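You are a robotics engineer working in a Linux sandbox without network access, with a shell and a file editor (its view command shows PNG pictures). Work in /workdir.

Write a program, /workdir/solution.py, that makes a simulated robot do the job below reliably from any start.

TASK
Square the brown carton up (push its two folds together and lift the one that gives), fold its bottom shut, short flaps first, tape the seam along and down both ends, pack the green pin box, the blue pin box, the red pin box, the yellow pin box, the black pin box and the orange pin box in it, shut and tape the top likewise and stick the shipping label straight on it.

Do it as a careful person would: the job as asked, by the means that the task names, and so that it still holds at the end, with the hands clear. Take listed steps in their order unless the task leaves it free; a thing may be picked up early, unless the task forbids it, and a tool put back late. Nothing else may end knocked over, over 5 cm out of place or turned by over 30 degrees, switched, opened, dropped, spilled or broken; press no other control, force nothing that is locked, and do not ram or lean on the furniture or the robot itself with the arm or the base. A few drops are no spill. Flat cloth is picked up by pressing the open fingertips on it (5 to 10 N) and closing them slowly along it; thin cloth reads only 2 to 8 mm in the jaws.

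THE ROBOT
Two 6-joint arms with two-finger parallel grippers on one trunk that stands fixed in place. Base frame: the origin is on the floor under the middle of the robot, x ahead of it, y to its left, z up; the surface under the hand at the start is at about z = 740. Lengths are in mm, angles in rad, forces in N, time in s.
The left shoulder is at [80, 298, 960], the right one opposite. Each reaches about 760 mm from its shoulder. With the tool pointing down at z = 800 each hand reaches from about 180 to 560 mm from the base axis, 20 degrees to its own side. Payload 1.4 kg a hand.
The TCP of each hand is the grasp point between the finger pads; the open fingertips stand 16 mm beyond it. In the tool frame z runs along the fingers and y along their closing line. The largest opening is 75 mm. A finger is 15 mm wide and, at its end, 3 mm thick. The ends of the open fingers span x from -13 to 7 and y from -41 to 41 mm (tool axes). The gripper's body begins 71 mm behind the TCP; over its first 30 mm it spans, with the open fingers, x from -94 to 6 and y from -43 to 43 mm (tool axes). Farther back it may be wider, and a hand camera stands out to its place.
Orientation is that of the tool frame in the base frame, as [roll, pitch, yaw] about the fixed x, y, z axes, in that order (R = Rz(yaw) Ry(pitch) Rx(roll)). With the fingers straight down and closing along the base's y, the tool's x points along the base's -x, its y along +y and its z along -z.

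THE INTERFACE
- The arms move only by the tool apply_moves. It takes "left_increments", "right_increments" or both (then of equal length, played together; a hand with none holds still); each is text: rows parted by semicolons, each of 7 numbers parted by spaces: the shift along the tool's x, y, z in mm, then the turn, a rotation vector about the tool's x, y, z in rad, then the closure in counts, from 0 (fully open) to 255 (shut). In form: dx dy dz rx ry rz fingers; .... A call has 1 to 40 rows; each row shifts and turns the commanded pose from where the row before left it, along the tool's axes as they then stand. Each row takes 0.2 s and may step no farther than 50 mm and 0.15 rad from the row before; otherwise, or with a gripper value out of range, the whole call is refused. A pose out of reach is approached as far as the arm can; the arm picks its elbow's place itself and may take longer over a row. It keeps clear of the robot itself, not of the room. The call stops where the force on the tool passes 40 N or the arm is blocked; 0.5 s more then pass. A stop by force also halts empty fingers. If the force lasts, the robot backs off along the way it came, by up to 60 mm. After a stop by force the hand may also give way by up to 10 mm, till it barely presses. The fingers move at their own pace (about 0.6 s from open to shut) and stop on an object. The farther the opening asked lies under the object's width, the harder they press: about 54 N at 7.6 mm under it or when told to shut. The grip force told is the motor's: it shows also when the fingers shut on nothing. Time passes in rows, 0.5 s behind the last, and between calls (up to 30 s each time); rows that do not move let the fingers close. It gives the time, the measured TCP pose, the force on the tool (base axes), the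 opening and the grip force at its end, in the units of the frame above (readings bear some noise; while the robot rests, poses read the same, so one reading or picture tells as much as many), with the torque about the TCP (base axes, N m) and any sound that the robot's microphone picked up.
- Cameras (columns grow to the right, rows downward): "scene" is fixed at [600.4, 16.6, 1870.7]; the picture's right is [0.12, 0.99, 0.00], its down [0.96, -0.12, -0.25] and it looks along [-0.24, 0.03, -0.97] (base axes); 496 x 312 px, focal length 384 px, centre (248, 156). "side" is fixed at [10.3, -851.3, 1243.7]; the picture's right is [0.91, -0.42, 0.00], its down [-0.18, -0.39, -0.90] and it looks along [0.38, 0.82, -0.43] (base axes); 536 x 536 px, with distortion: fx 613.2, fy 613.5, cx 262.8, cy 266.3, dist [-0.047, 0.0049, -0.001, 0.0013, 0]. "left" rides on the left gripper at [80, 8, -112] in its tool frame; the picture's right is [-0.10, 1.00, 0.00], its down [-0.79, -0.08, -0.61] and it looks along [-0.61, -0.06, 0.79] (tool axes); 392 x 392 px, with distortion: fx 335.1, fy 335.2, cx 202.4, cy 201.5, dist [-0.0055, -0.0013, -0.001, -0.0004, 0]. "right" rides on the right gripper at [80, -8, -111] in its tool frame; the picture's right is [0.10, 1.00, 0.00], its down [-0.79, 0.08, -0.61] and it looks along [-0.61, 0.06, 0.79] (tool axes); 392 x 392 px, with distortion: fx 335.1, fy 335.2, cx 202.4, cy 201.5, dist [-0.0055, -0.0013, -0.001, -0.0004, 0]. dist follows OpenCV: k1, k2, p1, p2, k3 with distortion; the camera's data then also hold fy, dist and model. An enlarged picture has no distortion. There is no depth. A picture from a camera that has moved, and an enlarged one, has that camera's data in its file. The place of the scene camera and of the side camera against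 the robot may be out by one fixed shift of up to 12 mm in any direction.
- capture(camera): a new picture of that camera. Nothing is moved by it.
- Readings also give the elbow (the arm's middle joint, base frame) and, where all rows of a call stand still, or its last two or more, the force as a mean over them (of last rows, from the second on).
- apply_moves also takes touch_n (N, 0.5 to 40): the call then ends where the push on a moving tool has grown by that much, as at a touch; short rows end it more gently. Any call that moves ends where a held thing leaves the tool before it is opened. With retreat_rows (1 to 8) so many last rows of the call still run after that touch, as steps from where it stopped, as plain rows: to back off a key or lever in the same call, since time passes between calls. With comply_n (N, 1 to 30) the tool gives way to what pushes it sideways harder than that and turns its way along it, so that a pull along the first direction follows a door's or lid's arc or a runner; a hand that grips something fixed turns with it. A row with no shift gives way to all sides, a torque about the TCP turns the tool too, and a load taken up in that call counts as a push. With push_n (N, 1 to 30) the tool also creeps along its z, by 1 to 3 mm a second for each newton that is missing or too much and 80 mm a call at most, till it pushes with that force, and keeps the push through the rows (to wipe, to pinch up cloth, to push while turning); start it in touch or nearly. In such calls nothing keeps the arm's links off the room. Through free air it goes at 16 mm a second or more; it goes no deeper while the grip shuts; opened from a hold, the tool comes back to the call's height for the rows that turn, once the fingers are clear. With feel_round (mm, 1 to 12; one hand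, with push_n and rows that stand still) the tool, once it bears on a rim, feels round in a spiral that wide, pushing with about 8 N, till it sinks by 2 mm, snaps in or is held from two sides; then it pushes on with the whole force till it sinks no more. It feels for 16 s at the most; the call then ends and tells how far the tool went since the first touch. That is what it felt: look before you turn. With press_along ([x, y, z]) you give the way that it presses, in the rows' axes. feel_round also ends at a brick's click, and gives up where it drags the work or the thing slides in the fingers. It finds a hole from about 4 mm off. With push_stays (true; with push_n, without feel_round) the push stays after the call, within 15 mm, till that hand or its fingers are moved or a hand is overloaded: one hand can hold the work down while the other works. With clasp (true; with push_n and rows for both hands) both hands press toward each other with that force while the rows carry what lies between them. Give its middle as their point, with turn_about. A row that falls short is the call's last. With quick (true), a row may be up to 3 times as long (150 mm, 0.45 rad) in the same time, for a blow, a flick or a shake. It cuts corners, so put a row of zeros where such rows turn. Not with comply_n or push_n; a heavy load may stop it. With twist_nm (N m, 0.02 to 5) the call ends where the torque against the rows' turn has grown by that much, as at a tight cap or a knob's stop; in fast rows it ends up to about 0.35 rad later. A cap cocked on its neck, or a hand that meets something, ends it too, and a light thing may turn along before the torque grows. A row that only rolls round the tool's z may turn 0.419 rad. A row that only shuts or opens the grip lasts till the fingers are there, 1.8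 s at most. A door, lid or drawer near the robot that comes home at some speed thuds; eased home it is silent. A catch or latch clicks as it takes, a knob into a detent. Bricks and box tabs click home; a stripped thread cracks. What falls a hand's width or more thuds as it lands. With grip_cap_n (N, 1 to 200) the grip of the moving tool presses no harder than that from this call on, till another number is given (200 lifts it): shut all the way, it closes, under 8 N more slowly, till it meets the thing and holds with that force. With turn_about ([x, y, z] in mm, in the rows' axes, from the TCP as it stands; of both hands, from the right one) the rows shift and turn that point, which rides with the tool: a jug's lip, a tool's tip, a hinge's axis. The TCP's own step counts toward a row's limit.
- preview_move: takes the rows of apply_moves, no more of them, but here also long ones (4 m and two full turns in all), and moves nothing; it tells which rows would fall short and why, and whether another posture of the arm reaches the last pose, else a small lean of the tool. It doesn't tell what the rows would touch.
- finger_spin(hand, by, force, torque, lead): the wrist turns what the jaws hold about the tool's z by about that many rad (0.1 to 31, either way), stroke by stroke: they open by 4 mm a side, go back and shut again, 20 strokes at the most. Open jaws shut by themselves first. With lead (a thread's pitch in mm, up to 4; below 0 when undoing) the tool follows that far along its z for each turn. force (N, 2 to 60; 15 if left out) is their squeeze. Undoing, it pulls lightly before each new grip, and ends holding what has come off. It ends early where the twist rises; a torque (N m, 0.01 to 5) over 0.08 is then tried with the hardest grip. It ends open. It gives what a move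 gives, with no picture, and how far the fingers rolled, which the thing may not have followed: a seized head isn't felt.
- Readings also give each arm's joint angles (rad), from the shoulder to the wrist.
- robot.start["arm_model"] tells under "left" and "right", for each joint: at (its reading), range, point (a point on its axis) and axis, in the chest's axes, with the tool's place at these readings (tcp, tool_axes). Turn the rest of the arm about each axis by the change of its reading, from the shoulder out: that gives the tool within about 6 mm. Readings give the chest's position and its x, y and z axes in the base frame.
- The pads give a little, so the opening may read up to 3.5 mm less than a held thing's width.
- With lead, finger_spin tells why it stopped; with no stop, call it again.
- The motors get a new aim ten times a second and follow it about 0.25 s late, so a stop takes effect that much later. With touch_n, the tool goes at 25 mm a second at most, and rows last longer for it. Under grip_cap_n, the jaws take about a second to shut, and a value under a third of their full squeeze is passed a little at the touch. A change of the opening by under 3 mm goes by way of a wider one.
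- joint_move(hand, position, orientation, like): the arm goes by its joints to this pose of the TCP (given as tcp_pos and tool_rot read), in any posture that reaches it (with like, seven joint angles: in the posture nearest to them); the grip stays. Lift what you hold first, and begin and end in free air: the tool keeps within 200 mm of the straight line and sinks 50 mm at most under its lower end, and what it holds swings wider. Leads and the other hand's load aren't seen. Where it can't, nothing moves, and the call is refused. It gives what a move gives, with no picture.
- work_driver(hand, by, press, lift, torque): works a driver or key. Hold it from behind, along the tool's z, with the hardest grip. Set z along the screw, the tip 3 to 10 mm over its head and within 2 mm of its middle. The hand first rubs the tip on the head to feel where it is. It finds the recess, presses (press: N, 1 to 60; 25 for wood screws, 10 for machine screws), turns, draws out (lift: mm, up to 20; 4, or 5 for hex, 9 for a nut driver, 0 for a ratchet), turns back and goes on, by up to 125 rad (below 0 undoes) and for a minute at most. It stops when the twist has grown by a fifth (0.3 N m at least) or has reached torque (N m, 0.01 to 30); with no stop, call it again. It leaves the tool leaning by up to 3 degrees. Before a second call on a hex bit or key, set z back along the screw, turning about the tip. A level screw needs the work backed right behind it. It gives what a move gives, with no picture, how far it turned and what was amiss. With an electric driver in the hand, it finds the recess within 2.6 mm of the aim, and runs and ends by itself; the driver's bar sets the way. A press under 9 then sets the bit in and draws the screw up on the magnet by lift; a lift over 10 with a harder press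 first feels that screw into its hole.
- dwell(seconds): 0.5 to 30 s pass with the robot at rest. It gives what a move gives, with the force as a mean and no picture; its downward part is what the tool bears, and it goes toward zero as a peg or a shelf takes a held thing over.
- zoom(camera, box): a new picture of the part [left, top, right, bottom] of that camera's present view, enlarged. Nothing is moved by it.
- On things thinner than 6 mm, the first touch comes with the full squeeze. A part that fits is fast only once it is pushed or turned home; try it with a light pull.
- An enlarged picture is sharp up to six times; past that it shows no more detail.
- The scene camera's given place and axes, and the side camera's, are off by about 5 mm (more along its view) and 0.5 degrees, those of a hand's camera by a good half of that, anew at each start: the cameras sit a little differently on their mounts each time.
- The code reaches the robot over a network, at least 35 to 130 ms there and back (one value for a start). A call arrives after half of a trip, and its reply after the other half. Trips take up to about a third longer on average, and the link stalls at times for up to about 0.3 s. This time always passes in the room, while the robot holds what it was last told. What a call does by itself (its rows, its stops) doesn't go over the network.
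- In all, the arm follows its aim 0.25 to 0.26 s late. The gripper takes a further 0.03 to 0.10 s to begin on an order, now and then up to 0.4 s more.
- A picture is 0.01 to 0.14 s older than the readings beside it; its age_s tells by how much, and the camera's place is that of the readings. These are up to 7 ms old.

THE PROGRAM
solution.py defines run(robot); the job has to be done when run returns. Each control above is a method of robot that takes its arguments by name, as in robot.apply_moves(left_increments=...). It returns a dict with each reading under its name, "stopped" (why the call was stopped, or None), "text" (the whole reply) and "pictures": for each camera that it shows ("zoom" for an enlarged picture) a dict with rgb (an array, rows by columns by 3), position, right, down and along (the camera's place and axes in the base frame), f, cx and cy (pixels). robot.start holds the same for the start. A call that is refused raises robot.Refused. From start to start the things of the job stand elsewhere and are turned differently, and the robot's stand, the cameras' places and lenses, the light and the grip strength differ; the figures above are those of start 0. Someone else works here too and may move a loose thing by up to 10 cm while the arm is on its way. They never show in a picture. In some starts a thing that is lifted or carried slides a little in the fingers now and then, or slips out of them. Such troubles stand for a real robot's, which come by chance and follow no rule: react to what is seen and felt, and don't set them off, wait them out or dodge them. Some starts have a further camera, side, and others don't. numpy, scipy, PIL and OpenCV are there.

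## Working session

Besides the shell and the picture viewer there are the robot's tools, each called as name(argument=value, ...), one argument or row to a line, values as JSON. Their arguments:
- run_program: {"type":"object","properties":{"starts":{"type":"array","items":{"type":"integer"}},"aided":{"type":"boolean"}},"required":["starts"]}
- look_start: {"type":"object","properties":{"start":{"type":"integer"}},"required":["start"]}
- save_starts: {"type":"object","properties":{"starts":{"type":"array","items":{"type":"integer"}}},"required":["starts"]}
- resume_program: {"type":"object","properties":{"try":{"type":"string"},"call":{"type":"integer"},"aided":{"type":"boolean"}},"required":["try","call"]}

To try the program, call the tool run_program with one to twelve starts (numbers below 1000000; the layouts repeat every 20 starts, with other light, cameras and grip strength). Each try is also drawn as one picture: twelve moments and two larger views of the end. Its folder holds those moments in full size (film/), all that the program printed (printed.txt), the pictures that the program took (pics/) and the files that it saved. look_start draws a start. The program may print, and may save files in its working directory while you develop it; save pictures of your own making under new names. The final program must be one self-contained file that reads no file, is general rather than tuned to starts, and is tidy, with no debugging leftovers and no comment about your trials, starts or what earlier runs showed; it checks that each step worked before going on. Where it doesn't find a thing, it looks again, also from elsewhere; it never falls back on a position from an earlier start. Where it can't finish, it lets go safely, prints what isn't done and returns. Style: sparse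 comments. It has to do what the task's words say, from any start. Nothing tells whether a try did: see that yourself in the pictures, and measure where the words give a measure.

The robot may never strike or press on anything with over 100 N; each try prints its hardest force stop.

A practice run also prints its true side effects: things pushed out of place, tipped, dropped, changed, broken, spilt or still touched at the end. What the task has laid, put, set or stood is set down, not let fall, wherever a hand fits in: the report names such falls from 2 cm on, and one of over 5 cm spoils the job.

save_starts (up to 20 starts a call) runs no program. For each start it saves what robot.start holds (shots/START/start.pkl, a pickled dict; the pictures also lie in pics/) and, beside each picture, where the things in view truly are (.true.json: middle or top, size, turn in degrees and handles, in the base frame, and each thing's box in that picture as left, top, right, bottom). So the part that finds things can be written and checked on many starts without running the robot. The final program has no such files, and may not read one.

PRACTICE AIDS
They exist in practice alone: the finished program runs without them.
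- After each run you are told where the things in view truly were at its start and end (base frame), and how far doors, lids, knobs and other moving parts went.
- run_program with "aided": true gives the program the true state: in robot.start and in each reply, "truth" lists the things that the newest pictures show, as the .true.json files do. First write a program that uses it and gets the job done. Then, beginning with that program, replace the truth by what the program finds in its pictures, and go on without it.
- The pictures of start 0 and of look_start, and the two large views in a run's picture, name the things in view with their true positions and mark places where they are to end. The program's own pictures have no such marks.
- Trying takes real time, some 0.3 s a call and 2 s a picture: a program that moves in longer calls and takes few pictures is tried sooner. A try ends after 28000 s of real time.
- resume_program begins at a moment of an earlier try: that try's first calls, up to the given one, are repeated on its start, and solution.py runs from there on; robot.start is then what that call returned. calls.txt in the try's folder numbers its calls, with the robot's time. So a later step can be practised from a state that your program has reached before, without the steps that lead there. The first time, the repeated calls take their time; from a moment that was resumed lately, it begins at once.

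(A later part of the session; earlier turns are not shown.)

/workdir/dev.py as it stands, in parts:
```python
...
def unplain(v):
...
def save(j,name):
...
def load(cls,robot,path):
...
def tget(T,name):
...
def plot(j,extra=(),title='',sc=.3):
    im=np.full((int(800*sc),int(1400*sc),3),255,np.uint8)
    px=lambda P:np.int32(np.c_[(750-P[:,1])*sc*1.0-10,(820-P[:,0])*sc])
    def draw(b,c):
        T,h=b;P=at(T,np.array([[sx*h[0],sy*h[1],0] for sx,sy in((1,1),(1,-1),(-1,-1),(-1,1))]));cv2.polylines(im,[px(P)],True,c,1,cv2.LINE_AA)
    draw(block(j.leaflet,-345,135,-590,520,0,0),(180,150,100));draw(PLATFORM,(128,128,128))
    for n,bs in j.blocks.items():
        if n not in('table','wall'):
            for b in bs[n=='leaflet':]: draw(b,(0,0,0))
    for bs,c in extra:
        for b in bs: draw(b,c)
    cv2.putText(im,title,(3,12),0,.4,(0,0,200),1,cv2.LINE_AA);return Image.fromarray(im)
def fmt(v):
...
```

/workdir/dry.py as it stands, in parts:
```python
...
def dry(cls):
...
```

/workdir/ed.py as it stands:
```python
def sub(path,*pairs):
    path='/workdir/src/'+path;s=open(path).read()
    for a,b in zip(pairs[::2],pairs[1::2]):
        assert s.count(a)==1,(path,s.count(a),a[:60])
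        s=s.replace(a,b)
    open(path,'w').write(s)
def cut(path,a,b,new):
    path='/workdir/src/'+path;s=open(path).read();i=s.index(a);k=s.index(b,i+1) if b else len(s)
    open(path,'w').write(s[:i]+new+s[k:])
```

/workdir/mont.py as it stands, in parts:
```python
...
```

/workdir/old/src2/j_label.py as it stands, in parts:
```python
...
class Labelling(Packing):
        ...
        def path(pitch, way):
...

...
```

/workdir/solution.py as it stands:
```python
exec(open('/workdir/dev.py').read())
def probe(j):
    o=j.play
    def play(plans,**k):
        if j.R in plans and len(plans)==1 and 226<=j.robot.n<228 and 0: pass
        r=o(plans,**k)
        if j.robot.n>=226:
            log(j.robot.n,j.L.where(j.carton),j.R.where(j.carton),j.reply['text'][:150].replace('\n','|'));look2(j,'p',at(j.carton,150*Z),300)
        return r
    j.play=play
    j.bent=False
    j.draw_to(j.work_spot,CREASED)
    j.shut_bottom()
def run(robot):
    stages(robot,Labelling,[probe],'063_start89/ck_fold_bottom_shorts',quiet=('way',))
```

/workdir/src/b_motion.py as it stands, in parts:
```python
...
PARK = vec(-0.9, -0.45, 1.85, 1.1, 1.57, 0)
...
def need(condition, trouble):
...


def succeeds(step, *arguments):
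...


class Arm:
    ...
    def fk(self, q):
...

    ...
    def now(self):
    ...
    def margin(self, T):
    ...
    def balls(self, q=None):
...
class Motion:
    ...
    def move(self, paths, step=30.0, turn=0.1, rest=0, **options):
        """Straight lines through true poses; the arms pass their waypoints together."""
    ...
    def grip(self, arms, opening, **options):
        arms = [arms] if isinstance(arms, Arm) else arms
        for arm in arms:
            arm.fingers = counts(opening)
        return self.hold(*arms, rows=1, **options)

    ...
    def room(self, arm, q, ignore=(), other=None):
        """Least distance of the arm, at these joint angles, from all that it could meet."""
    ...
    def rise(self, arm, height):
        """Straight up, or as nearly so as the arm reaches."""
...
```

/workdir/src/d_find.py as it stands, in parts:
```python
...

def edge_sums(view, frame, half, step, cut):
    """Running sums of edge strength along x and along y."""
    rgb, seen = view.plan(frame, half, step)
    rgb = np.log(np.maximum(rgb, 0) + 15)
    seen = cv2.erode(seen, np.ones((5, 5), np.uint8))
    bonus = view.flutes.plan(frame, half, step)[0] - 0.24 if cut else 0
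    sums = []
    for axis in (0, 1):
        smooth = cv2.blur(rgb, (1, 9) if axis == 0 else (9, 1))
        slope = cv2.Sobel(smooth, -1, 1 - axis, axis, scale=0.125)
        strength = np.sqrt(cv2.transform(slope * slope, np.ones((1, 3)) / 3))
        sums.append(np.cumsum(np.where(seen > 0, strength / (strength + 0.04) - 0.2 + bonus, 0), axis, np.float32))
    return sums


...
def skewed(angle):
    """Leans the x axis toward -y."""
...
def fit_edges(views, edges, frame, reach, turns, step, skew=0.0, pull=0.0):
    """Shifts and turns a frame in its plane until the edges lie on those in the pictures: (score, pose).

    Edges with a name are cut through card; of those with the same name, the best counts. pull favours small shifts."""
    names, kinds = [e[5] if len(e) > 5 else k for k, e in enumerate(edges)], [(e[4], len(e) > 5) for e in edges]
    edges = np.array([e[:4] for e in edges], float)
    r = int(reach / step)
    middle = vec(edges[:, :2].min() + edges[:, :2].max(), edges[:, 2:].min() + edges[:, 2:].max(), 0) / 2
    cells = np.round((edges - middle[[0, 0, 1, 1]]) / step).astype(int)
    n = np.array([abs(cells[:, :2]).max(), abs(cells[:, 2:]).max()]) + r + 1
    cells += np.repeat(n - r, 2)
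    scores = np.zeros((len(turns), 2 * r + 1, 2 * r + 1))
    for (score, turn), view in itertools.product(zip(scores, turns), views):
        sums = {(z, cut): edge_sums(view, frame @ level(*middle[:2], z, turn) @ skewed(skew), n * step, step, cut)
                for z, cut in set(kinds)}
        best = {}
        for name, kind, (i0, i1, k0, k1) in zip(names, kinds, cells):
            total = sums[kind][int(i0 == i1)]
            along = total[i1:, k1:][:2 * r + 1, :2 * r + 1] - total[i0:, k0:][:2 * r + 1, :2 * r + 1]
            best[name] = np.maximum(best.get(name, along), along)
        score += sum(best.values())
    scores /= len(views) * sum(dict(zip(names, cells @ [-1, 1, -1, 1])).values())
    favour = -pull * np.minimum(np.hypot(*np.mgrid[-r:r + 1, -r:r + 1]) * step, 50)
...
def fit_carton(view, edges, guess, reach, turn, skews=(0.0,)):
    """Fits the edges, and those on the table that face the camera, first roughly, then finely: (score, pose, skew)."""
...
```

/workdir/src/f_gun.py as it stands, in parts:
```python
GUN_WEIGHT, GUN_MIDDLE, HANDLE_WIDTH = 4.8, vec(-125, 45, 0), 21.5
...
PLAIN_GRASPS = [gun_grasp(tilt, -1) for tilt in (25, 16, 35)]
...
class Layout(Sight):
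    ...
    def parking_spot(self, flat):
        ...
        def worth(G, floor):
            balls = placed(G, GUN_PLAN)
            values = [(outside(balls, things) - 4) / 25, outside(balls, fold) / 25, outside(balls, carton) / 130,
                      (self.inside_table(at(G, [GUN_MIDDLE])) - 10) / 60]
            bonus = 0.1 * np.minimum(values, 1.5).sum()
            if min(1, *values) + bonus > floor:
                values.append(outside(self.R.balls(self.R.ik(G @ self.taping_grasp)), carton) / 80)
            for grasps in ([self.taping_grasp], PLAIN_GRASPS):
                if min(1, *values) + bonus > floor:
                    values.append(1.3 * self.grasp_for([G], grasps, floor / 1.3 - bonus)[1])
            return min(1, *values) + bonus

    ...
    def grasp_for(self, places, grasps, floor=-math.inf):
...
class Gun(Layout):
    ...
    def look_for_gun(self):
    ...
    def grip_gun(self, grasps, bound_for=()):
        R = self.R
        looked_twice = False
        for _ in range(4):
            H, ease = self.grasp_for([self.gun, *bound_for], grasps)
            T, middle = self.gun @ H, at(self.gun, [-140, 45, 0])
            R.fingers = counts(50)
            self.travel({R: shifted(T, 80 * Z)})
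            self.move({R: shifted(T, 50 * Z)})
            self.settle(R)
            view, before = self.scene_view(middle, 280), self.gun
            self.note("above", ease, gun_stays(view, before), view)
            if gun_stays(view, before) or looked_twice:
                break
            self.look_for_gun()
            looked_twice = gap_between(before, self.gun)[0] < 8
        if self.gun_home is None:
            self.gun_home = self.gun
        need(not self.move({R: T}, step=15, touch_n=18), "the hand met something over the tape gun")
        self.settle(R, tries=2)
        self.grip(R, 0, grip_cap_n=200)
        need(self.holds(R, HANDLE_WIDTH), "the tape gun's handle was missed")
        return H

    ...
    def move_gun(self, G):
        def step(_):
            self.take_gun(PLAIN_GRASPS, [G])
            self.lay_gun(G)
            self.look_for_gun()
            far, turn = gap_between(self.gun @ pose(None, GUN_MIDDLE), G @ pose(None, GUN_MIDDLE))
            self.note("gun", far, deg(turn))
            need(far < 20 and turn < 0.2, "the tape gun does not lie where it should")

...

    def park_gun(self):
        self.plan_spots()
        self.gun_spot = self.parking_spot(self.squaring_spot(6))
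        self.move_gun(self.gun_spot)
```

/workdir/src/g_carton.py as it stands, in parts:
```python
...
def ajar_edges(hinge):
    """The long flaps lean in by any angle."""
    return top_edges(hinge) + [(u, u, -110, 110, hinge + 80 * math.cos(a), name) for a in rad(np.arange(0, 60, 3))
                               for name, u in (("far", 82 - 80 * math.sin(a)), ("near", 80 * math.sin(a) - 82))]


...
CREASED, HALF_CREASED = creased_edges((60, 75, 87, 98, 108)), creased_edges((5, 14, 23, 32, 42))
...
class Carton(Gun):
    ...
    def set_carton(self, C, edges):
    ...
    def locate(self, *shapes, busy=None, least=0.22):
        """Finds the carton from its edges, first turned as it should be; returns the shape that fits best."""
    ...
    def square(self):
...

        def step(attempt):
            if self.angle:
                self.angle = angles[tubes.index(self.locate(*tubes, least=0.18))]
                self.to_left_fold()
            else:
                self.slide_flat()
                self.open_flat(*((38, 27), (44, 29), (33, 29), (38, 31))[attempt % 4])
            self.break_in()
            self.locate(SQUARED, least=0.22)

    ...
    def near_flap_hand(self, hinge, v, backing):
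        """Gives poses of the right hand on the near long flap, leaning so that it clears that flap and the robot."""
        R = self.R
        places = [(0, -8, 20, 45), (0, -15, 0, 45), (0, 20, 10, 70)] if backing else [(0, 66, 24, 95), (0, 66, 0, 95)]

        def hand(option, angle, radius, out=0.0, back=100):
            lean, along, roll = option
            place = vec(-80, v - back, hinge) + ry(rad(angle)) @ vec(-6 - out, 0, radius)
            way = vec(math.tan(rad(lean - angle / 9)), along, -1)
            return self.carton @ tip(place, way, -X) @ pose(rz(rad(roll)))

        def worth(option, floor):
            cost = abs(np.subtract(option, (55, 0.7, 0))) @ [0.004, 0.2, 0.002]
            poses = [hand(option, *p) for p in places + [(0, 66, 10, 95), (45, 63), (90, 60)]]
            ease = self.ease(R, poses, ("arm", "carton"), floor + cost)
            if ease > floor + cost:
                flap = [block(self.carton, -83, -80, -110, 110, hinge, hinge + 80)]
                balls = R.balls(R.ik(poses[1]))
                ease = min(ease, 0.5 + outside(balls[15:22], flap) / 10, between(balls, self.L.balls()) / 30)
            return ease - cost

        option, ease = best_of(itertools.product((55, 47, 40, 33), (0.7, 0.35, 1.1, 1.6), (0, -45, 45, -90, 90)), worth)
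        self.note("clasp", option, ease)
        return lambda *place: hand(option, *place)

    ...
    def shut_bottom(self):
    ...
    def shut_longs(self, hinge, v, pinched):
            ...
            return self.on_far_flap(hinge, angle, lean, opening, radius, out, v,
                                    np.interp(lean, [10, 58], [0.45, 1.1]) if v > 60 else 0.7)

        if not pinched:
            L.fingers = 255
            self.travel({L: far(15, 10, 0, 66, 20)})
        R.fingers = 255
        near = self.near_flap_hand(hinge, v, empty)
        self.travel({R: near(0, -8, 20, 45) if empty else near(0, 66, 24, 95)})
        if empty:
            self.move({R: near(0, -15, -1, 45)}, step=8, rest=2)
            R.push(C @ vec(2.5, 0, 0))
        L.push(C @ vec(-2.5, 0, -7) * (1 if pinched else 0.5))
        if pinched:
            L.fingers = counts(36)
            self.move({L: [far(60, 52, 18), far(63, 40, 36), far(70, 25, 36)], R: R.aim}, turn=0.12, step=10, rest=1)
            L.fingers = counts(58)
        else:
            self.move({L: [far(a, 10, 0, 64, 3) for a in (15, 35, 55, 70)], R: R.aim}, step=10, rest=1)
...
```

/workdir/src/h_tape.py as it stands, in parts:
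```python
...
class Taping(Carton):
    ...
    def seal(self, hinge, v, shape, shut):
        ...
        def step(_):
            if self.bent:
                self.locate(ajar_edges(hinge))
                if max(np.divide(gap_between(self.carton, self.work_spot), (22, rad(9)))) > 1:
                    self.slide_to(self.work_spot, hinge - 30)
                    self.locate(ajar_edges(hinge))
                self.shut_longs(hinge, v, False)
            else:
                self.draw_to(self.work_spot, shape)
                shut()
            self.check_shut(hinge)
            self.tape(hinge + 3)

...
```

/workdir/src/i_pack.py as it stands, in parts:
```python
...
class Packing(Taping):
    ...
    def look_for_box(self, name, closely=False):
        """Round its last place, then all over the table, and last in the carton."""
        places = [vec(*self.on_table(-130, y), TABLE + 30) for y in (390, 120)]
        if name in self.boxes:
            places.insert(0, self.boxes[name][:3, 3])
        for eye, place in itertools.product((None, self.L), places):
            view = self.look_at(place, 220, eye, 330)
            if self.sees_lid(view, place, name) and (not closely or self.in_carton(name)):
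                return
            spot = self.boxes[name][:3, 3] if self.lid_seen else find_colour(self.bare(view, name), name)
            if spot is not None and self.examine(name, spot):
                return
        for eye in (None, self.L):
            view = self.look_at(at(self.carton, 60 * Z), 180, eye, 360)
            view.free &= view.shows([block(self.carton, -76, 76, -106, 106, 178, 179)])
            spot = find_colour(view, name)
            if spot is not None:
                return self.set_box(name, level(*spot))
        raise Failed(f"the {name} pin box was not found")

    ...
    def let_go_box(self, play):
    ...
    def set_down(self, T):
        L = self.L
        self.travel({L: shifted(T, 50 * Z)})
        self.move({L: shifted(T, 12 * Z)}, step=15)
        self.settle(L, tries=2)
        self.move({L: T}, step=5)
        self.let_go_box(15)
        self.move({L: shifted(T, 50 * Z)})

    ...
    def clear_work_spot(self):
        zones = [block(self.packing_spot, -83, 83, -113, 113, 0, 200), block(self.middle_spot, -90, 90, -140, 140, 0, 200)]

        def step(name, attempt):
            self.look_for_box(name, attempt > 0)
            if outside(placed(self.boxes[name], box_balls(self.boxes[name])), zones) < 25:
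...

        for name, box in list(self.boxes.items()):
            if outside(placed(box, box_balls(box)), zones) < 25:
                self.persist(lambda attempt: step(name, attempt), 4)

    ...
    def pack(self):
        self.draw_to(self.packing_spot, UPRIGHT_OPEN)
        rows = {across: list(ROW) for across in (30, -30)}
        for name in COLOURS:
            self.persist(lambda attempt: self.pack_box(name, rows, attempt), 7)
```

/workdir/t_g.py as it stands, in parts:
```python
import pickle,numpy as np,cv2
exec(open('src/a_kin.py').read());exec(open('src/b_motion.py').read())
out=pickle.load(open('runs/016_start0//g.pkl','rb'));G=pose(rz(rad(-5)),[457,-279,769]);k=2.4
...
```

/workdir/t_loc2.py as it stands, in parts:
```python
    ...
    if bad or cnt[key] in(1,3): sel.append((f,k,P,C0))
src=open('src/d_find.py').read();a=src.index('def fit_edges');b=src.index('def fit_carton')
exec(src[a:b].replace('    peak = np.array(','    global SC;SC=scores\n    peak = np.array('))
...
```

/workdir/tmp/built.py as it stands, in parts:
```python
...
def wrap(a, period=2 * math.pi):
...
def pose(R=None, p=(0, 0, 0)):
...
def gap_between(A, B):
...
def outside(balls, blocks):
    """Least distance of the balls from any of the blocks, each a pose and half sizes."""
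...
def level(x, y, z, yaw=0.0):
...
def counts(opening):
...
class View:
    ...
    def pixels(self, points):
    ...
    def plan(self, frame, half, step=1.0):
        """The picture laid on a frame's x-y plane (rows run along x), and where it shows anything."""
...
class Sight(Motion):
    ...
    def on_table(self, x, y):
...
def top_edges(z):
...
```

View /workdir/tmp/m.png

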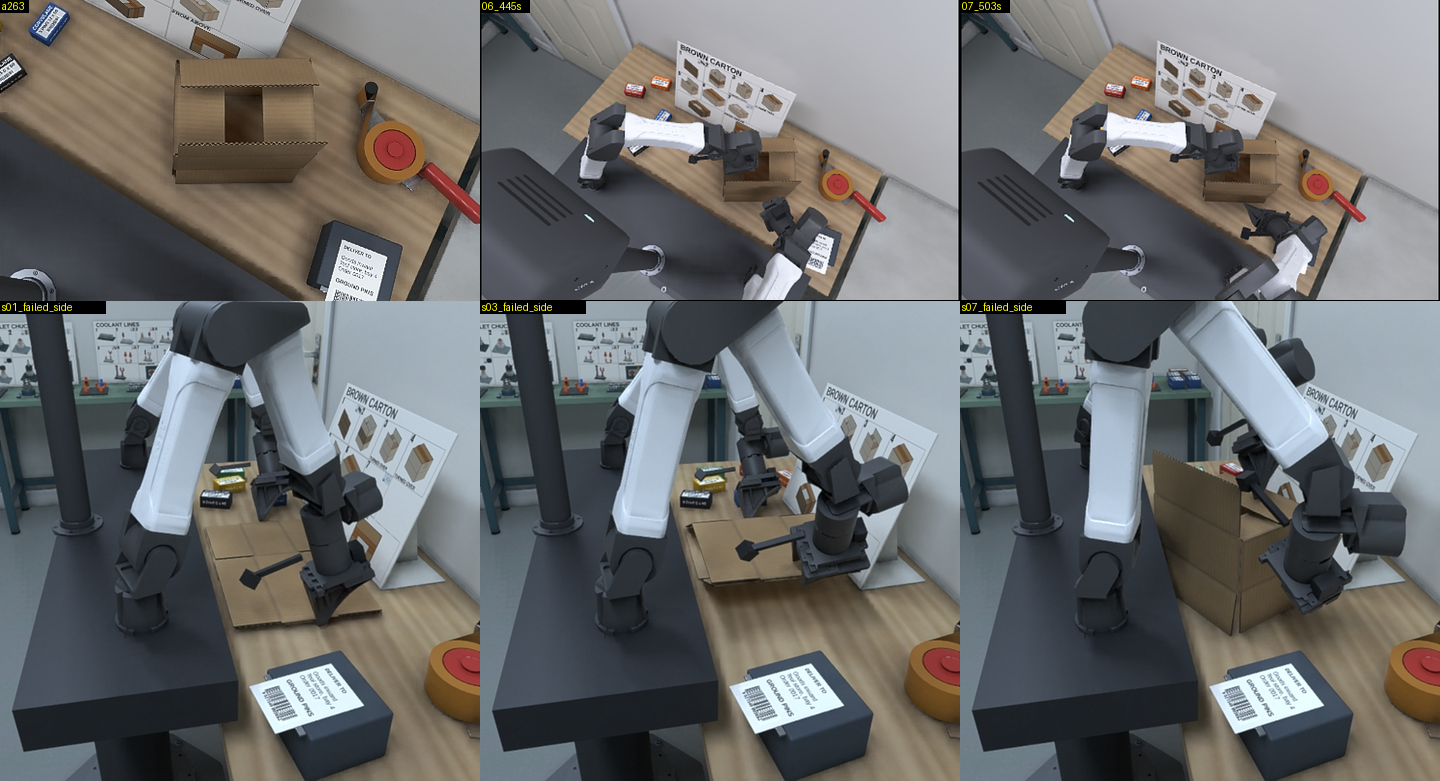

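```bash
cd /workdir; cat > tmp/aj.py <<'E'
exec(open('dev.py').read())
import glob
S=[]
for f in sorted(glob.glob('runs/0[56]*/v_*.pkl')):
    v,e,C,g,T=pickle.load(open(f,'rb'))
    t=tget(T,'brown carton')
    if len(e)==44 and t:
        yaw=wrap(rad(t['yaw']+90));yaw=wrap(yaw+np.pi) if abs(yaw)>2 else yaw
        s=1 if e[0][4]>150 else -1
        tr=level(*t['centre'][:2],TABLE,yaw)@level(s*81.5,0,0)
        S.append((f,v,e[0][4],g,tr));print(f,e[0][4],fmt(inv(tr)@C),fmt(at(inv(tr),v[1]['T'][:3,3])))
pickle.dump(S,open('tmp/ajar.pkl','wb'))
f,v,h,g,tr=[s for s in S if '89/v_263' in s[0]][0];v=unplain(v);C=pickle.load(open(f,'rb'))[2]
ims=[]
for F in (C,tr):
    im=cv2.resize(v.rgb,None,fx=2,fy=2)
    for x0,x1,y0,y1,z,*_ in top_edges(h)+top_edges(0)[2:3]:
        p=(v.pixels(at(F,[[x0,y0,z],[x1,y1,z]]))*2).astype(int);cv2.line(im,tuple(map(int,p[0])),tuple(map(int,p[1])),(0,0,255),1)
    ims.append(im[60:460,250:750])
Image.fromarray(np.hstack(ims)).save('tmp/m.png')
E
python3 tmp/aj.py
```

```text
runs/050_start0/v_525.pkl 99.0 <-1,0,0|0.9> [245.6 -78.0 1126.5]
runs/050_start0/v_582.pkl 99.0 <-2,1,0|0.6> [244.9 -78.7 1126.5]
runs/050_start0/v_642.pkl 99.0 <-2,1,0|0.6> [245.6 -79.4 1126.5]
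runs/050_start0/v_703.pkl 99.0 <-2,-0,0|1.4> [247.0 -76.5 1126.5]
runs/053_start12/v_518.pkl 99.0 <-6,-3,0|-0.5> [-7.6 652.1 1436.6]
runs/053_start4/v_248.pkl 177.0 <-0,3,0|0.1> [-200.7 224.5 1138.5]
runs/053_start4/v_333.pkl 177.0 <-1,4,0|0.3> [-205.4 222.6 1138.5]
runs/053_start4/v_420.pkl 177.0 <0,4,0|-0.3> [-202.6 226.7 1138.5]
runs/053_start4/v_507.pkl 177.0 <-0,3,0|0.0> [-205.9 225.2 1138.5]
runs/058_start24/v_262.pkl 177.0 <2,3,0|-0.5> [-143.9 208.1 1159.6]
runs/058_start24/v_345.pkl 177.0 <2,3,0|-0.2> [-131.7 229.4 1159.6]
runs/058_start24/v_430.pkl 177.0 <2,2,0|-0.5> [-123.4 241.9 1159.6]
runs/058_start24/v_444.pkl 177.0 <1,3,0|-0.2> [-143.4 215.7 1159.6]
runs/058_start24/v_533.pkl 177.0 <2,4,0|0.4> [-124.3 247.5 1159.6]
runs/058_start24/v_548.pkl 177.0 <1,7,0|-0.2> [-144.3 216.1 1159.6]
runs/058_start28/v_269.pkl 177.0 <1,2,0|-0.4> [-129.7 364.7 1434.1]
runs/058_start28/v_285.pkl 177.0 <-5,11,0|-7.9> [7.8 361.7 1434.1]
runs/058_start28/v_286.pkl 177.0 <5,6,0|0.3> [7.8 361.7 1434.1]
runs/058_start28/v_302.pkl 177.0 <6,3,0|-1.2> [110.4 362.9 1434.1]
runs/058_start28/v_318.pkl 177.0 <38,-6,0|-13.7> [261.1 261.8 1434.1]
runs/058_start28/v_319.pkl 177.0 <6,-1,0|0.0> [261.1 261.8 1434.1]
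runs/058_start29/v_183.pkl 177.0 <4,-0,0|-3.4> [-177.8 302.0 1099.5]
runs/058_start29/v_184.pkl 177.0 <-51,1,0|0.0> [-177.8 302.0 1099.5]
runs/058_start29/v_199.pkl 177.0 <-47,1,0|-0.3> [-252.8 267.4 1099.5]
runs/058_start29/v_213.pkl 177.0 <-33,2,0|-0.3> [-277.9 281.2 1099.5]
runs/058_start29/v_226.pkl 177.0 <-32,4,0|0.3> [-257.3 261.4 1099.5]
runs/058_start29/v_240.pkl 177.0 <-25,37,0|-0.0> [-234.9 323.8 1099.5]
runs/059_start40/v_510.pkl 99.0 <2,-2,0|0.6> [183.8 -147.1 1120.2]
runs/059_start42/v_672.pkl 99.0 <-2,3,0|0.2> [-240.8 273.9 1136.5]
runs/059_start44/v_210.pkl 177.0 <0,5,0|-1.0> [89.9 518.4 1115.6]
runs/059_start44/v_231.pkl 177.0 <2,6,0|-0.1> [90.0 534.6 1115.6]
runs/059_start44/v_660.pkl 99.0 <-0,6,0|0.3> [83.2 542.5 1115.6]
runs/059_start44/v_720.pkl 99.0 <0,6,0|-0.1> [82.7 541.7 1115.6]
runs/059_start44/v_780.pkl 99.0 <1,6,0|-0.0> [82.7 541.7 1115.6]
runs/059_start44/v_837.pkl 99.0 <0,6,0|0.1> [82.2 540.8 1115.6]
runs/059_start44/v_896.pkl 99.0 <1,5,0|0.4> [82.4 537.2 1115.6]
runs/059_start44/v_955.pkl 99.0 <1,5,0|0.1> [90.9 531.8 1115.6]
runs/059_start50/v_544.pkl 99.0 <-6,-6,0|0.0> [-99.2 -407.7 1427.2]
runs/059_start51/v_562.pkl 99.0 <37,11,0|0.8> [418.9 299.3 1420.3]
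runs/059_start51/v_577.pkl 99.0 <-2,-1,0|-0.1> [436.5 312.9 1420.3]
runs/062_start44/v_229.pkl 177.0 <-1,5,0|-0.8> [70.9 522.6 1116.4]
runs/062_start53/v_193.pkl 177.0 <-3,-3,0|-0.3> [144.0 109.1 1147.1]
runs/062_start53/v_206.pkl 177.0 <-4,-3,0|-1.0> [192.4 96.0 1147.1]
runs/062_start53/v_238.pkl 177.0 <-5,-4,0|-0.5> [125.8 116.5 1147.1]
runs/062_start53/v_252.pkl 177.0 <-4,-3,0|-0.1> [181.5 100.5 1147.1]
runs/062_start53/v_281.pkl 177.0 <-3,-3,0|0.2> [107.7 102.0 1147.1]
runs/062_start53/v_296.pkl 177.0 <-4,-2,0|-0.2> [181.9 104.7 1147.1]
runs/062_start53/v_329.pkl 177.0 <-3,-3,0|-0.6> [160.8 108.5 1147.1]
runs/062_start53/v_343.pkl 177.0 <-3,3,0|-0.2> [184.4 107.8 1147.1]
runs/062_start53/v_376.pkl 177.0 <-3,-3,0|-0.2> [166.5 100.9 1147.1]
runs/062_start53/v_389.pkl 177.0 <-3,3,0|0.1> [183.3 104.8 1147.1]
runs/062_start53/v_422.pkl 177.0 <-4,-3,0|0.3> [165.3 105.9 1147.1]
runs/062_start53/v_437.pkl 177.0 <-3,3,0|-0.2> [181.8 111.6 1147.1]
runs/062_start63/v_522.pkl 99.0 <-6,5,0|0.3> [-194.3 216.1 1097.5]
runs/062_start73/v_197.pkl 177.0 <-4,1,0|0.7> [-156.0 445.9 1155.3]
runs/062_start73/v_210.pkl 177.0 <-4,2,0|-0.1> [-43.3 475.1 1155.3]
runs/062_start73/v_251.pkl 177.0 <-4,2,0|0.2> [-63.0 476.4 1155.3]
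runs/062_start73/v_266.pkl 177.0 <-4,3,0|-0.4> [-56.0 476.5 1155.3]
runs/062_start73/v_307.pkl 177.0 <-4,2,0|-0.3> [-70.2 479.6 1155.3]
runs/062_start73/v_322.pkl 177.0 <-4,5,0|0.4> [-45.9 478.4 1155.3]
runs/062_start73/v_363.pkl 177.0 <-4,2,0|-0.2> [-51.6 481.3 1155.3]
runs/062_start73/v_378.pkl 177.0 <-4,6,0|0.7> [-54.2 478.9 1155.3]
runs/062_start73/v_419.pkl 177.0 <-4,3,0|-0.3> [-58.0 482.6 1155.3]
runs/062_start73/v_433.pkl 177.0 <-4,4,0|-0.1> [-36.8 477.0 1155.3]
runs/062_start73/v_474.pkl 177.0 <-3,3,0|0.2> [-48.6 480.1 1155.3]
runs/062_start73/v_488.pkl 177.0 <-3,7,0|0.4> [-53.4 478.3 1155.3]
runs/063_start73/v_191.pkl 177.0 <-4,3,0|-0.1> [-25.5 481.4 1156.3]
runs/063_start73/v_531.pkl 99.0 <-4,10,0|-0.3> [-4.1 484.4 1156.3]
runs/063_start73/v_567.pkl 99.0 <-4,8,0|0.7> [-12.6 482.8 1156.3]
runs/063_start89/v_248.pkl 177.0 <-49,1,0|-0.2> [-234.9 16.6 1091.5]
runs/063_start89/v_263.pkl 177.0 <-44,1,0|-0.3> [-285.3 123.4 1091.5]
runs/063_start89/v_278.pkl 177.0 <-21,20,0|32.6> [-336.0 -95.8 1091.5]
runs/063_start89/v_279.pkl 177.0 <-36,-1,0|0.0> [-336.0 -95.8 1091.5]
runs/063_start89/v_294.pkl 177.0 <-39,2,0|-0.1> [-283.5 118.5 1091.5]
runs/063_start89/v_309.pkl 177.0 <-29,-146,0|12.4> [-341.0 -68.2 1091.5]
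runs/063_start89/v_310.pkl 177.0 <0,-2,0|-0.5> [-341.0 -68.2 1091.5]
runs/063_start89/v_323.pkl 177.0 <-40,1,0|-0.5> [-251.6 112.2 1091.5]
runs/063_start89/v_338.pkl 177.0 <-134,-218,0|16.6> [-319.4 -72.9 1091.5]
runs/063_start89/v_339.pkl 177.0 <0,-2,0|-0.8> [-319.4 -72.9 1091.5]
runs/063_start89/v_352.pkl 177.0 <-38,2,0|-0.0> [-252.3 107.4 1091.5]
runs/063_start89/v_367.pkl 177.0 <-144,-216,0|23.3> [-319.7 -76.9 1091.5]
runs/063_start89/v_368.pkl 177.0 <-36,-2,0|-0.3> [-319.7 -76.9 1091.5]
runs/063_start89/v_381.pkl 177.0 <-40,4,0|-0.3> [-286.7 108.7 1091.5]
runs/063_start89/v_396.pkl 177.0 <-30,-147,0|10.2> [-340.8 -67.2 1091.5]
runs/063_start89/v_397.pkl 177.0 <1,-1,0|-0.4> [-340.8 -67.2 1091.5]
runs/063_start89/v_412.pkl 177.0 <-40,1,0|0.2> [-251.8 108.3 1091.5]
```

View /workdir/tmp/m.png

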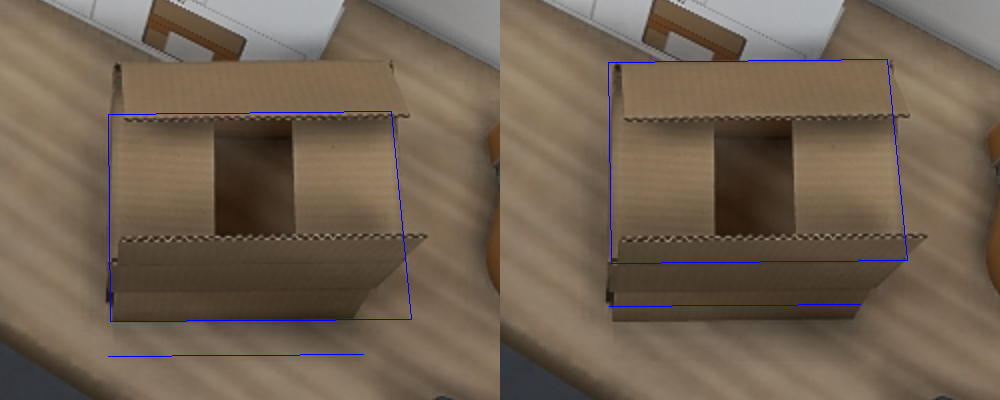

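```bash
cd /workdir; cat > tmp/e.py <<'E'
import sys;sys.path.insert(0,'.')
from ed import *
sub('d_find.py','''def edge_sums(view, frame, half, step, cut):''','''def edge_sums(view, frame, half, step, kind):''',
'''    bonus = view.flutes.plan(frame, half, step)[0] - 0.24 if cut else 0
''','''    flutes = view.flutes.plan(frame, half, step)[0] if kind else 0
    bonus = flutes - 0.24 if kind == "cut" else -FW * flutes
''','''    Edges with a name are cut through card; of those with the same name, the best counts. pull favours small shifts."""
    names, kinds = [e[5] if len(e) > 5 else k for k, e in enumerate(edges)], [(e[4], len(e) > 5) for e in edges]
''','''    Edges with a name are folds or cuts in card; of those with the same name, the best counts. pull favours small shifts."""
    names = [e[5] if len(e) > 5 else k for k, e in enumerate(edges)]
    kinds = [(e[4], None if len(e) == 5 else "fold" if "fold" in e[5] else "cut") for e in edges]
''','''        sums = {(z, cut): edge_sums(view, frame @ level(*middle[:2], z, turn) @ skewed(skew), n * step, step, cut)
                for z, cut in set(kinds)}''','''        sums = {(z, kind): edge_sums(view, frame @ level(*middle[:2], z, turn) @ skewed(skew), n * step, step, kind)
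                for z, kind in set(kinds)}''')
sub('g_carton.py','''    return top_edges(hinge) + [(u, u, -110, 110, hinge + 80 * math.cos(a), name) for a in rad(np.arange(0, 60, 3))
                               for name, u in (("far", 82 - 80 * math.sin(a)), ("near", 80 * math.sin(a) - 82))]
''','''    *ends, near, far = top_edges(hinge)
    cuts = [(u, u, -110, 110, hinge + 80 * math.cos(a), name) for a in rad(np.arange(A0, A1, 3))
            for name, u in (("far", 82 - 80 * math.sin(a)), ("near", 80 * math.sin(a) - 82))]
    return ends + [(*near, "near fold"), (*far, "far fold")] + cuts
''')
E
python3 tmp/e.py; cat > tmp/aj2.py <<'E'
exec(open('dev.py').read())
FW,A0,A1=map(float,sys.argv[1:4])
S=pickle.load(open('tmp/ajar.pkl','rb'));cnt={}
out=[]
for f,v,h,g,tr in S:
    r=f.split('/')[1];cnt[r]=cnt.get(r,0)+1
    if cnt[r]>(6 if r[-2:] in('89','29') else 2): continue
    v=unplain(v);g=tr@level(15,-10,0,.03)
    s,C,_=fit_carton(v,ajar_edges(h),g,110,4.5)
    out.append(f"{r[-2:]}:{s:.2f}"+(fmt(inv(tr)@C) if gap_between(tr,C)[0]>12 else ''))
print(sys.argv[1:],*out)
E
(python3 tmp/aj2.py 0 0 60 & python3 tmp/aj2.py 2 0 60; wait; python3 tmp/aj2.py 1 0 60 & python3 tmp/aj2.py 2 -3 69; wait) 2>&1
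```

```text
['0', '0', '60'] t0:0.25 t0:0.26 12:0.43 t4:0.31 t4:0.29 24:0.32 24:0.35 28:0.43 28:0.48 29:0.32 29:0.32 29:0.37 29:0.37 29:0.38 29:0.42 40:0.46 42:0.43 44:0.42 44:0.42 50:0.36 51:0.40 51:0.40 44:0.42 53:0.40 53:0.44 63:0.44 73:0.39 73:0.43 73:0.42 73:0.42 89:0.31<-49,1,0|-0.1> 89:0.34<-44,1,0|-0.2> 89:0.33 89:0.29 89:0.35<-39,2,0|-0.1> 89:0.36
['2', '0', '60'] t0:0.22 t0:0.22 12:0.37 t4:0.27 t4:0.26 24:0.27 24:0.30 28:0.39 28:0.42 29:0.29 29:0.31 29:0.33 29:0.33 29:0.34 29:0.38 40:0.41 42:0.37 44:0.38 44:0.36 50:0.33 51:0.38 51:0.37 44:0.36 53:0.37 53:0.42 63:0.40 73:0.36 73:0.37 73:0.38 73:0.38 89:0.29 89:0.27<-13,1,0|-0.2> 89:0.29 89:0.27 89:0.28 89:0.33
['1', '0', '60'] t0:0.23 t0:0.24 12:0.40 t4:0.29 t4:0.27 24:0.29 24:0.32 28:0.41 28:0.45 29:0.31 29:0.31 29:0.35 29:0.35 29:0.36 29:0.39 40:0.44 42:0.40 44:0.39 44:0.38 50:0.34 51:0.39 51:0.39 44:0.39 53:0.39 53:0.43 63:0.42 73:0.38 73:0.39 73:0.40 73:0.40 89:0.29 89:0.30<-44,1,0|-0.1> 89:0.31 89:0.28 89:0.31 89:0.34
['2', '-3', '69'] t0:0.25 t0:0.25 12:0.37 t4:0.23 t4:0.29 24:0.25 24:0.25 28:0.40 28:0.42 29:0.29 29:0.28 29:0.36 29:0.37 29:0.32 29:0.36 40:0.40 42:0.33 44:0.38 44:0.36 50:0.32 51:0.34 51:0.34 44:0.36 53:0.45 53:0.41 63:0.36 73:0.40 73:0.37 73:0.38 73:0.38 89:0.32 89:0.28 89:0.33 89:0.29 89:0.30 89:0.33
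```

```bash
cd /workdir; time (python3 tmp/aj2.py 3 0 69 & python3 tmp/aj2.py 2.5 -1.5 69; wait) 2>&1
```

```text
['3', '0', '69'] t0:0.27 t0:0.27 12:0.34 t4:0.25 t4:0.24 24:0.25 24:0.27 28:0.38 28:0.40 29:0.29 29:0.29 29:0.31 29:0.33 29:0.32 29:0.36 40:0.39 42:0.35 44:0.36 44:0.35 50:0.31 51:0.37 51:0.36 44:0.34 53:0.36 53:0.40 63:0.38 73:0.36 73:0.34 73:0.36 73:0.36 89:0.28 89:0.27<-13,0,0|-0.1> 89:0.28<-15,-1,0|0.1> 89:0.26 89:0.28 89:0.31
['2.5', '-1.5', '69'] t0:0.28 t0:0.29 12:0.36 t4:0.26 t4:0.26 24:0.29 24:0.30 28:0.39 28:0.43 29:0.29 29:0.29 29:0.32 29:0.35 29:0.35 29:0.40 40:0.40 42:0.38 44:0.35 44:0.36 50:0.33 51:0.35 51:0.36 44:0.34 53:0.44 53:0.39 63:0.41 73:0.38 73:0.36 73:0.39 73:0.39 89:0.29 89:0.27 89:0.31 89:0.28 89:0.30 89:0.31

real	0m32.367s
user	1m0.561s
sys	0m1.154s
```

```bash
cd /workdir; sed -i 's/-FW \* flutes/-2.5 * flutes/' src/d_find.py; sed -i 's/np.arange(A0, A1, 3)/np.arange(-1.5, 69, 3)/' src/g_carton.py; grep -B2 "STOP\|failed" runs/063_start73/log.txt | grep -v " roll " | cut -c1-210; grep " gun \| above" runs/063_start73/log.txt | cut -c1-100; grep -o "gun\[[^]]*\] yaw[-0-9]* tilt[0-9]*" runs/063_start73/log.txt | uniq; grep -B3 -A3 thud runs/063_start{68,70}/log.txt | cut -c17-190; rm -f tmp/m.png; python3 mont.py 3 480 $(ls runs/063_start73/s*failed_*.png | head -3)
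```

```text
222s #130 shorts 40 
224s #131 shorts 80 
   STOP 133 stopped in row 1 (left hand): the held thing left the tool; the comman [-0.8, 0.8, -0.1] [-0.1, -0.4, 1.2]
--
301s #176 locate 0 (0.17) 0.00 <369,-105,740|39.0> from <377,-110,740|37.1> C[312, -159, 869] yaw-51 tilt90 backW=92 lbf=95 leftW=88 rbf=96
309s #181 above 0.05 True 
   STOP 182 stopped in row 4 (right hand): the force on the tool changed by as muc [0.2, -0.4, 3.5] [-0.2, 0.8, 2.8]
311s #184 failed the hand met something over the tape gun C[319, -169, 869] yaw-51 tilt90 backW=92 bbf=78 fbf=82 gun[242, -442, 769] yaw61 tilt0 lbf=95 leftW=88 rbf=96 box[258, 306, 755]t0 box[275, 438, 755]t0 
--
846s #516 locate 0 (0.19) 0.00 <372,-115,740|40.3> from <377,-111,740|38.8> C[443, -67, 790] yaw-49 tilt90
854s #521 above 0.30 True 
   STOP 522 stopped in row 4 (right hand): the force on the tool changed by as muc [0.3, 0.3, 4.9] [1.6, 0.7, 2.7]
857s #524 failed the hand met something over the tape gun C[443, -68, 790] yaw-49 tilt90 btf=86 ftf=84 gun[244, -447, 769] yaw58 tilt0 box[446, -141, 762]t0 box[385, -83, 762]t5 box[404, -193, 762]t0 box[341, -
--
903s #546 locate 0 (0.22) 0.00 <372,-115,740|40.3> from <372,-117,740|40.7> C[443, -68, 790] yaw-49 tilt90
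909s #551 above 1.00 True 
914s #556 failed the tape gun slipped from the fingers C[443, -68, 790] yaw-50 tilt90 gun[242, -451, 769] yaw57 tilt0 box[446, -141, 762]t0 box[385, -83, 761]t5 box[404, -194, 762]t0 box[342, -126, 761]t4 box[4
   STOP 557 stopped in row 1 (right hand): the held thing left the tool; the comma [-0.1, 1.5, 4.3] [-0.3, 0.3, 0.4]
54s #38 above 0.82 True 
74s #50 gun 8.22 8.38 
309s #181 above 0.05 True 
311s #184 failed the hand met something over the tape gun C[319, -169, 869] yaw-51 tilt90 backW=92 b
365s #212 above 1.00 True 
854s #521 above 0.30 True 
857s #524 failed the hand met something over the tape gun C[443, -68, 790] yaw-49 tilt90 btf=86 ftf=
909s #551 above 1.00 True 
914s #556 failed the tape gun slipped from the fingers C[443, -68, 790] yaw-50 tilt90 gun[242, -451,
968s #587 above 1.00 True 
1166s #707 above 0.46 True 
1187s #722 gun 5.14 0.00 
gun[246, -442, 769] yaw43 tilt0
gun[242, -442, 769] yaw61 tilt0
gun[242, -441, 769] yaw61 tilt0
gun[316, -29, 1122] yaw-10 tilt95
gun[246, -447, 769] yaw44 tilt0
gun[244, -447, 769] yaw58 tilt0
gun[242, -451, 769] yaw57 tilt0
gun[303, -39, 1045] yaw-31 tilt92
gun[240, -448, 769] yaw44 tilt0
/log.txt-774s #466 boxseen 0.66 <-0,-1,0|-0.1> 
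/log.txt-780s #471 gripped orange 43.50 C[439, 43, 790] yaw-45 tilt90 leftW=88
/log.txt-   STOP 472 stopped in row 16 (left hand): the held thing left the tool; the comma [1.2, -0.5, 0.7] [0.3, -0.8, -0.3]
/log.txt:   SOUND 472 ['heard: thud']
/log.txt-784s #474 failed stopped in row 16 (left hand): the held thing left the tool; the commanded pose is now the C[439, 43, 790] yaw-45 tilt90 backW=92 leftW=88 box[407, 
/log.txt-797s #485 boxseen 0.66 <2,1,0|0.0> 
/log.txt-800s #487 locate 0 (0.59) 0.00 <380,-11,740|46.8> from <380,-11,740|46.7> C[439, 43, 790] yaw-45 tilt90

/log.txt-655s #414 boxseen 0.61 <1,2,0|0.3> 
/log.txt-660s #418 gripped yellow 43.50 C[399, 11, 790] yaw-50 tilt90 gun[215, -645, 769] yaw-124 tilt0 leftW=88
/log.txt-   STOP 419 stopped in row 11 (left hand): the held thing left the tool; the comma [1.0, -0.8, -0.1] [-0.4, 0.1, -0.8]
/log.txt:   SOUND 419 ['heard: thud']
/log.txt-663s #421 failed stopped in row 11 (left hand): the held thing left the tool; the commanded pose is now the C[399, 11, 790] yaw-50 tilt90 backW=92 leftW=88 box[407, 
/log.txt-676s #433 boxseen 0.65 <0,3,0|-0.8> 
/log.txt-680s #435 locate 0 (0.36) 0.00 <337,-46,740|39.2> from <337,-46,740|39.3> C[399, 11, 790] yaw-50 tilt90 gun[215, -645, 769] yaw-124 tilt0
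```

View /workdir/tmp/m.png

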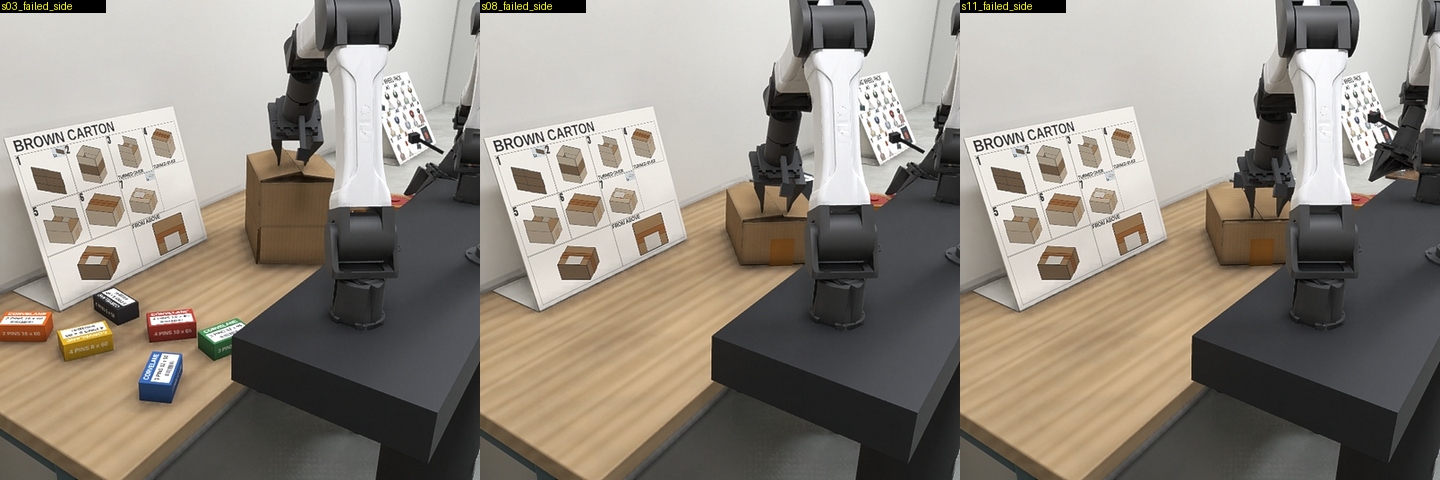

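```bash
cd /workdir; cat > tmp/e.py <<'E'
import sys;sys.path.insert(0,'.')
from ed import *
sub('f_gun.py','''            for grasps in ([self.taping_grasp], PLAIN_GRASPS):
                if min(1, *values) + bonus > floor:
                    values.append(1.3 * self.grasp_for([G], grasps, floor / 1.3 - bonus)[1])
''','''            for grasps, turns, weight in (([self.taping_grasp], [0], 1.3), (PLAIN_GRASPS, [0], 1.3),
                                          ([self.taping_grasp], [-0.12, 0.12], 1.8)):
                if min(1, *values) + bonus > floor:
                    places = [G @ pose(rz(turn), GUN_MIDDLE) @ pose(None, -GUN_MIDDLE) for turn in turns]
                    values.append(weight * self.grasp_for(places, grasps, (floor - bonus) / weight)[1])
''','''            T, middle = self.gun @ H, at(self.gun, [-140, 45, 0])
            R.fingers = counts(50)
''','''            need(ease > 0 or H is not self.taping_grasp, "the hand has no room over the tape gun")
            T, middle = self.gun @ H, at(self.gun, [-140, 45, 0])
''','''        for _ in range(4):
            H, ease''','''        for _ in range(4):
            R.fingers = counts(50)
            H, ease''','''    def park_gun(self):''','''    def ready_gun(self):
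        """Lays the gun on its spot anew if the hand has too little room where it lies."""
        self.look_for_gun()
        self.R.fingers = counts(50)
        here, there = (self.grasp_for([G], [self.taping_grasp])[1] for G in (self.gun, self.gun_spot))
        if here < min(0.35, there - 0.1):
            self.move_gun(self.gun_spot)

    def park_gun(self):''')
sub('h_tape.py','''        def step(_):
            if self.bent:
                self.locate(ajar_edges(hinge))
''','''        def step(attempt):
            if attempt:
                self.ready_gun()
            if self.bent:
                self.locate(ajar_edges(hinge), least=0.19)
''','''                    self.locate(ajar_edges(hinge))
''','''                    self.locate(ajar_edges(hinge), least=0.19)
''')
sub('g_carton.py','''[(0, -8, 20, 45), (0, -15, 0, 45), (0, 20, 10, 70)] if backing else [(0, 66, 24, 95), (0, 66, 0, 95)]''',
'''[(0, -8, 20, 45), (0, -15, 0, 45), (0, 20, 10, 70)] if backing else [(0, 66, 24, 95), (0, 66, 0, 95)]''',
'''near(0, -8, 20, 45) if empty else near(0, 66, 24, 95)})
        if empty:
            self.move({R: near(0, -15, -1, 45)}, step=8, rest=2)''','''near(0, 5, 42, 70) if empty else near(0, 66, 24, 95)})
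        if empty:
            self.move({R: [near(0, -8, 20, 45), near(0, -15, -1, 45)]}, step=8, rest=2)''')
sub('b_motion.py','''        for arm in arms:
            if abs(arm.q + arm.offset - PARK).max() > 0.3:
                self.rise(arm, np.clip(TABLE + 215 - arm.now[2, 3], 50, 150))''','''        carton = self.blocks.get("carton", [])
        for arm in arms:
            if abs(arm.q + arm.offset - PARK).max() > 0.3:
                rims = [T[2, 3] + half[2] for T, half in carton if outside(arm.balls()[15:], carton) < 0]
                self.rise(arm, np.clip(max(rims + [TABLE + 180]) + 35 - arm.now[2, 3], 50, 150))''')
sub('i_pack.py','''vec(*self.on_table(-130, y), TABLE + 30) for y in (390, 120)]''','''vec(*self.on_table(x, y), TABLE + 30) for x, y in ((-130, 390), (-130, 120), (-250, 490), (0, 490))]''',
'''        self.move({L: T}, step=5)
        self.let_go_box(15)''','''        self.move({L: T}, step=5)
        need(L.now[2, 3] < T[2, 3] + 18, "something lies where the pin box is to go")
        self.let_go_box(15)''','''        for name, box in list(self.boxes.items()):
''','''        for name in COLOURS:
            if name not in self.boxes:
                succeeds(self.look_for_box, name)
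        for name, box in list(self.boxes.items()):
''')
E
python3 tmp/e.py; sed -i 's/draw(block(j.leaflet,-345,135,-590,520,0,0)/draw(block(j.table,-345,135,-570,570,0,0)/' dev.py; rm -f tmp/m.png; python3 tmp/pk.py 0 1 2 3 4 5 6 7 8 9 10 11 12 13 14 15 16 17 18 19 | cut -c1-150
cat > tmp/e2.py <<'E'
exec(open('dry.py').read())
for run,C in (('063_start89',level(335,-150,740,rad(27.8))),('063_start62',level(343,-153,740,rad(31))),('063_start80',level(377,-105,740,rad(39))),('063_start77',level(422,-77,740,rad(46))),('062_start44',level(333,-158,740,rad(28)))):
    j=load(dry(Labelling),None,run+'/ck_fold_bottom_shorts');j.show=('clasp',);j.least={};j.rows=0;j.out=[]
    for a in(j.L,j.R): a.lost=False
    j.set_carton(C,CREASED)
    o=j.route
    def route(arm,goal,ignore=()):
        qs=o(arm,goal,ignore)
        if arm is j.R:
            Q=[q for a,b in zip(qs,qs[1:]) for q in np.linspace(a,b,20)]
            print(len(qs),fmt(min(j.room(arm,q) for q in Q)),fmt(min(outside(arm.balls(q),j.blocks['carton']) for q in Q)),fmt(arm.margin(arm.fk(goal))))
        return qs
    j.route=route
    j.shut_bottom()
E
python3 tmp/e2.py
```

```text
0 <624,-397,769|55.0> 1.00 1.00 with carton 1.00 room 237.86 gun-carton 184.28 0.98
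1 <542,-603,769|-85.0> 1.00 1.00 with carton 1.00 room 115.05 gun-carton 143.31 0.84
2 <330,-461,769|35.0> 1.00 0.77 with carton 1.00 room 212.35 gun-carton 156.95 0.94
3 <529,-602,769|-85.0> 1.00 1.00 with carton 1.00 room 106.47 gun-carton 134.72 0.94
4 <319,-524,769|25.0> 1.00 0.98 with carton 1.00 room 199.55 gun-carton 194.28 0.96
5 <487,-592,769|-95.0> 1.00 1.00 with carton 1.00 room 106.07 gun-carton 135.29 0.97
6 <354,-467,769|25.0> 1.00 1.00 with carton 1.00 room 216.93 gun-carton 150.94 0.88
7 <478,-671,769|-95.0> 1.00 1.00 with carton 1.00 room 153.12 gun-carton 191.13 0.92
8 <426,-343,769|65.0> 1.00 0.79 with carton 1.00 room 198.77 gun-carton 89.54 0.79
9 <571,-308,769|75.0> 1.00 1.00 with carton 1.00 room 155.07 gun-carton 112.40 1.28
10 <330,-529,769|35.0> 1.00 0.51 with carton 1.00 room 219.71 gun-carton 229.68 0.82
11 <436,-372,769|55.0> 1.00 0.90 with carton 1.00 room 211.65 gun-carton 117.35 0.82
12 <510,-586,769|-85.0> 1.00 1.00 with carton 1.00 room 81.78 gun-carton 110.03 1.13
13 <408,-363,769|45.0> 1.00 1.00 with carton 1.00 room 200.02 gun-carton 101.63 0.97
14 <440,-647,769|-95.0> 1.00 1.00 with carton 1.00 room 118.92 gun-carton 144.10 1.03
15 <375,-510,769|35.0> 1.00 1.00 with carton 1.00 room 222.84 gun-carton 205.24 0.90
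16 <443,-402,769|55.0> 1.00 1.00 with carton 1.00 room 239.30 gun-carton 148.01 0.82
17 <512,-337,769|45.0> 1.00 1.00 with carton 1.00 room 188.42 gun-carton 107.16 0.74
18 <489,-674,769|-95.0> 1.00 1.00 with carton 1.00 room 156.05 gun-carton 201.31 0.90
19 <595,-541,769|-75.0> 1.00 1.00 with carton 1.00 room 71.37 gun-carton 99.30 1.12
2 22.56 42.46 0.41
2 26.76 42.46 0.52
2 31.65 42.72 0.55
2 42.72 42.72 0.55
2 9.16 42.46 0.44
```

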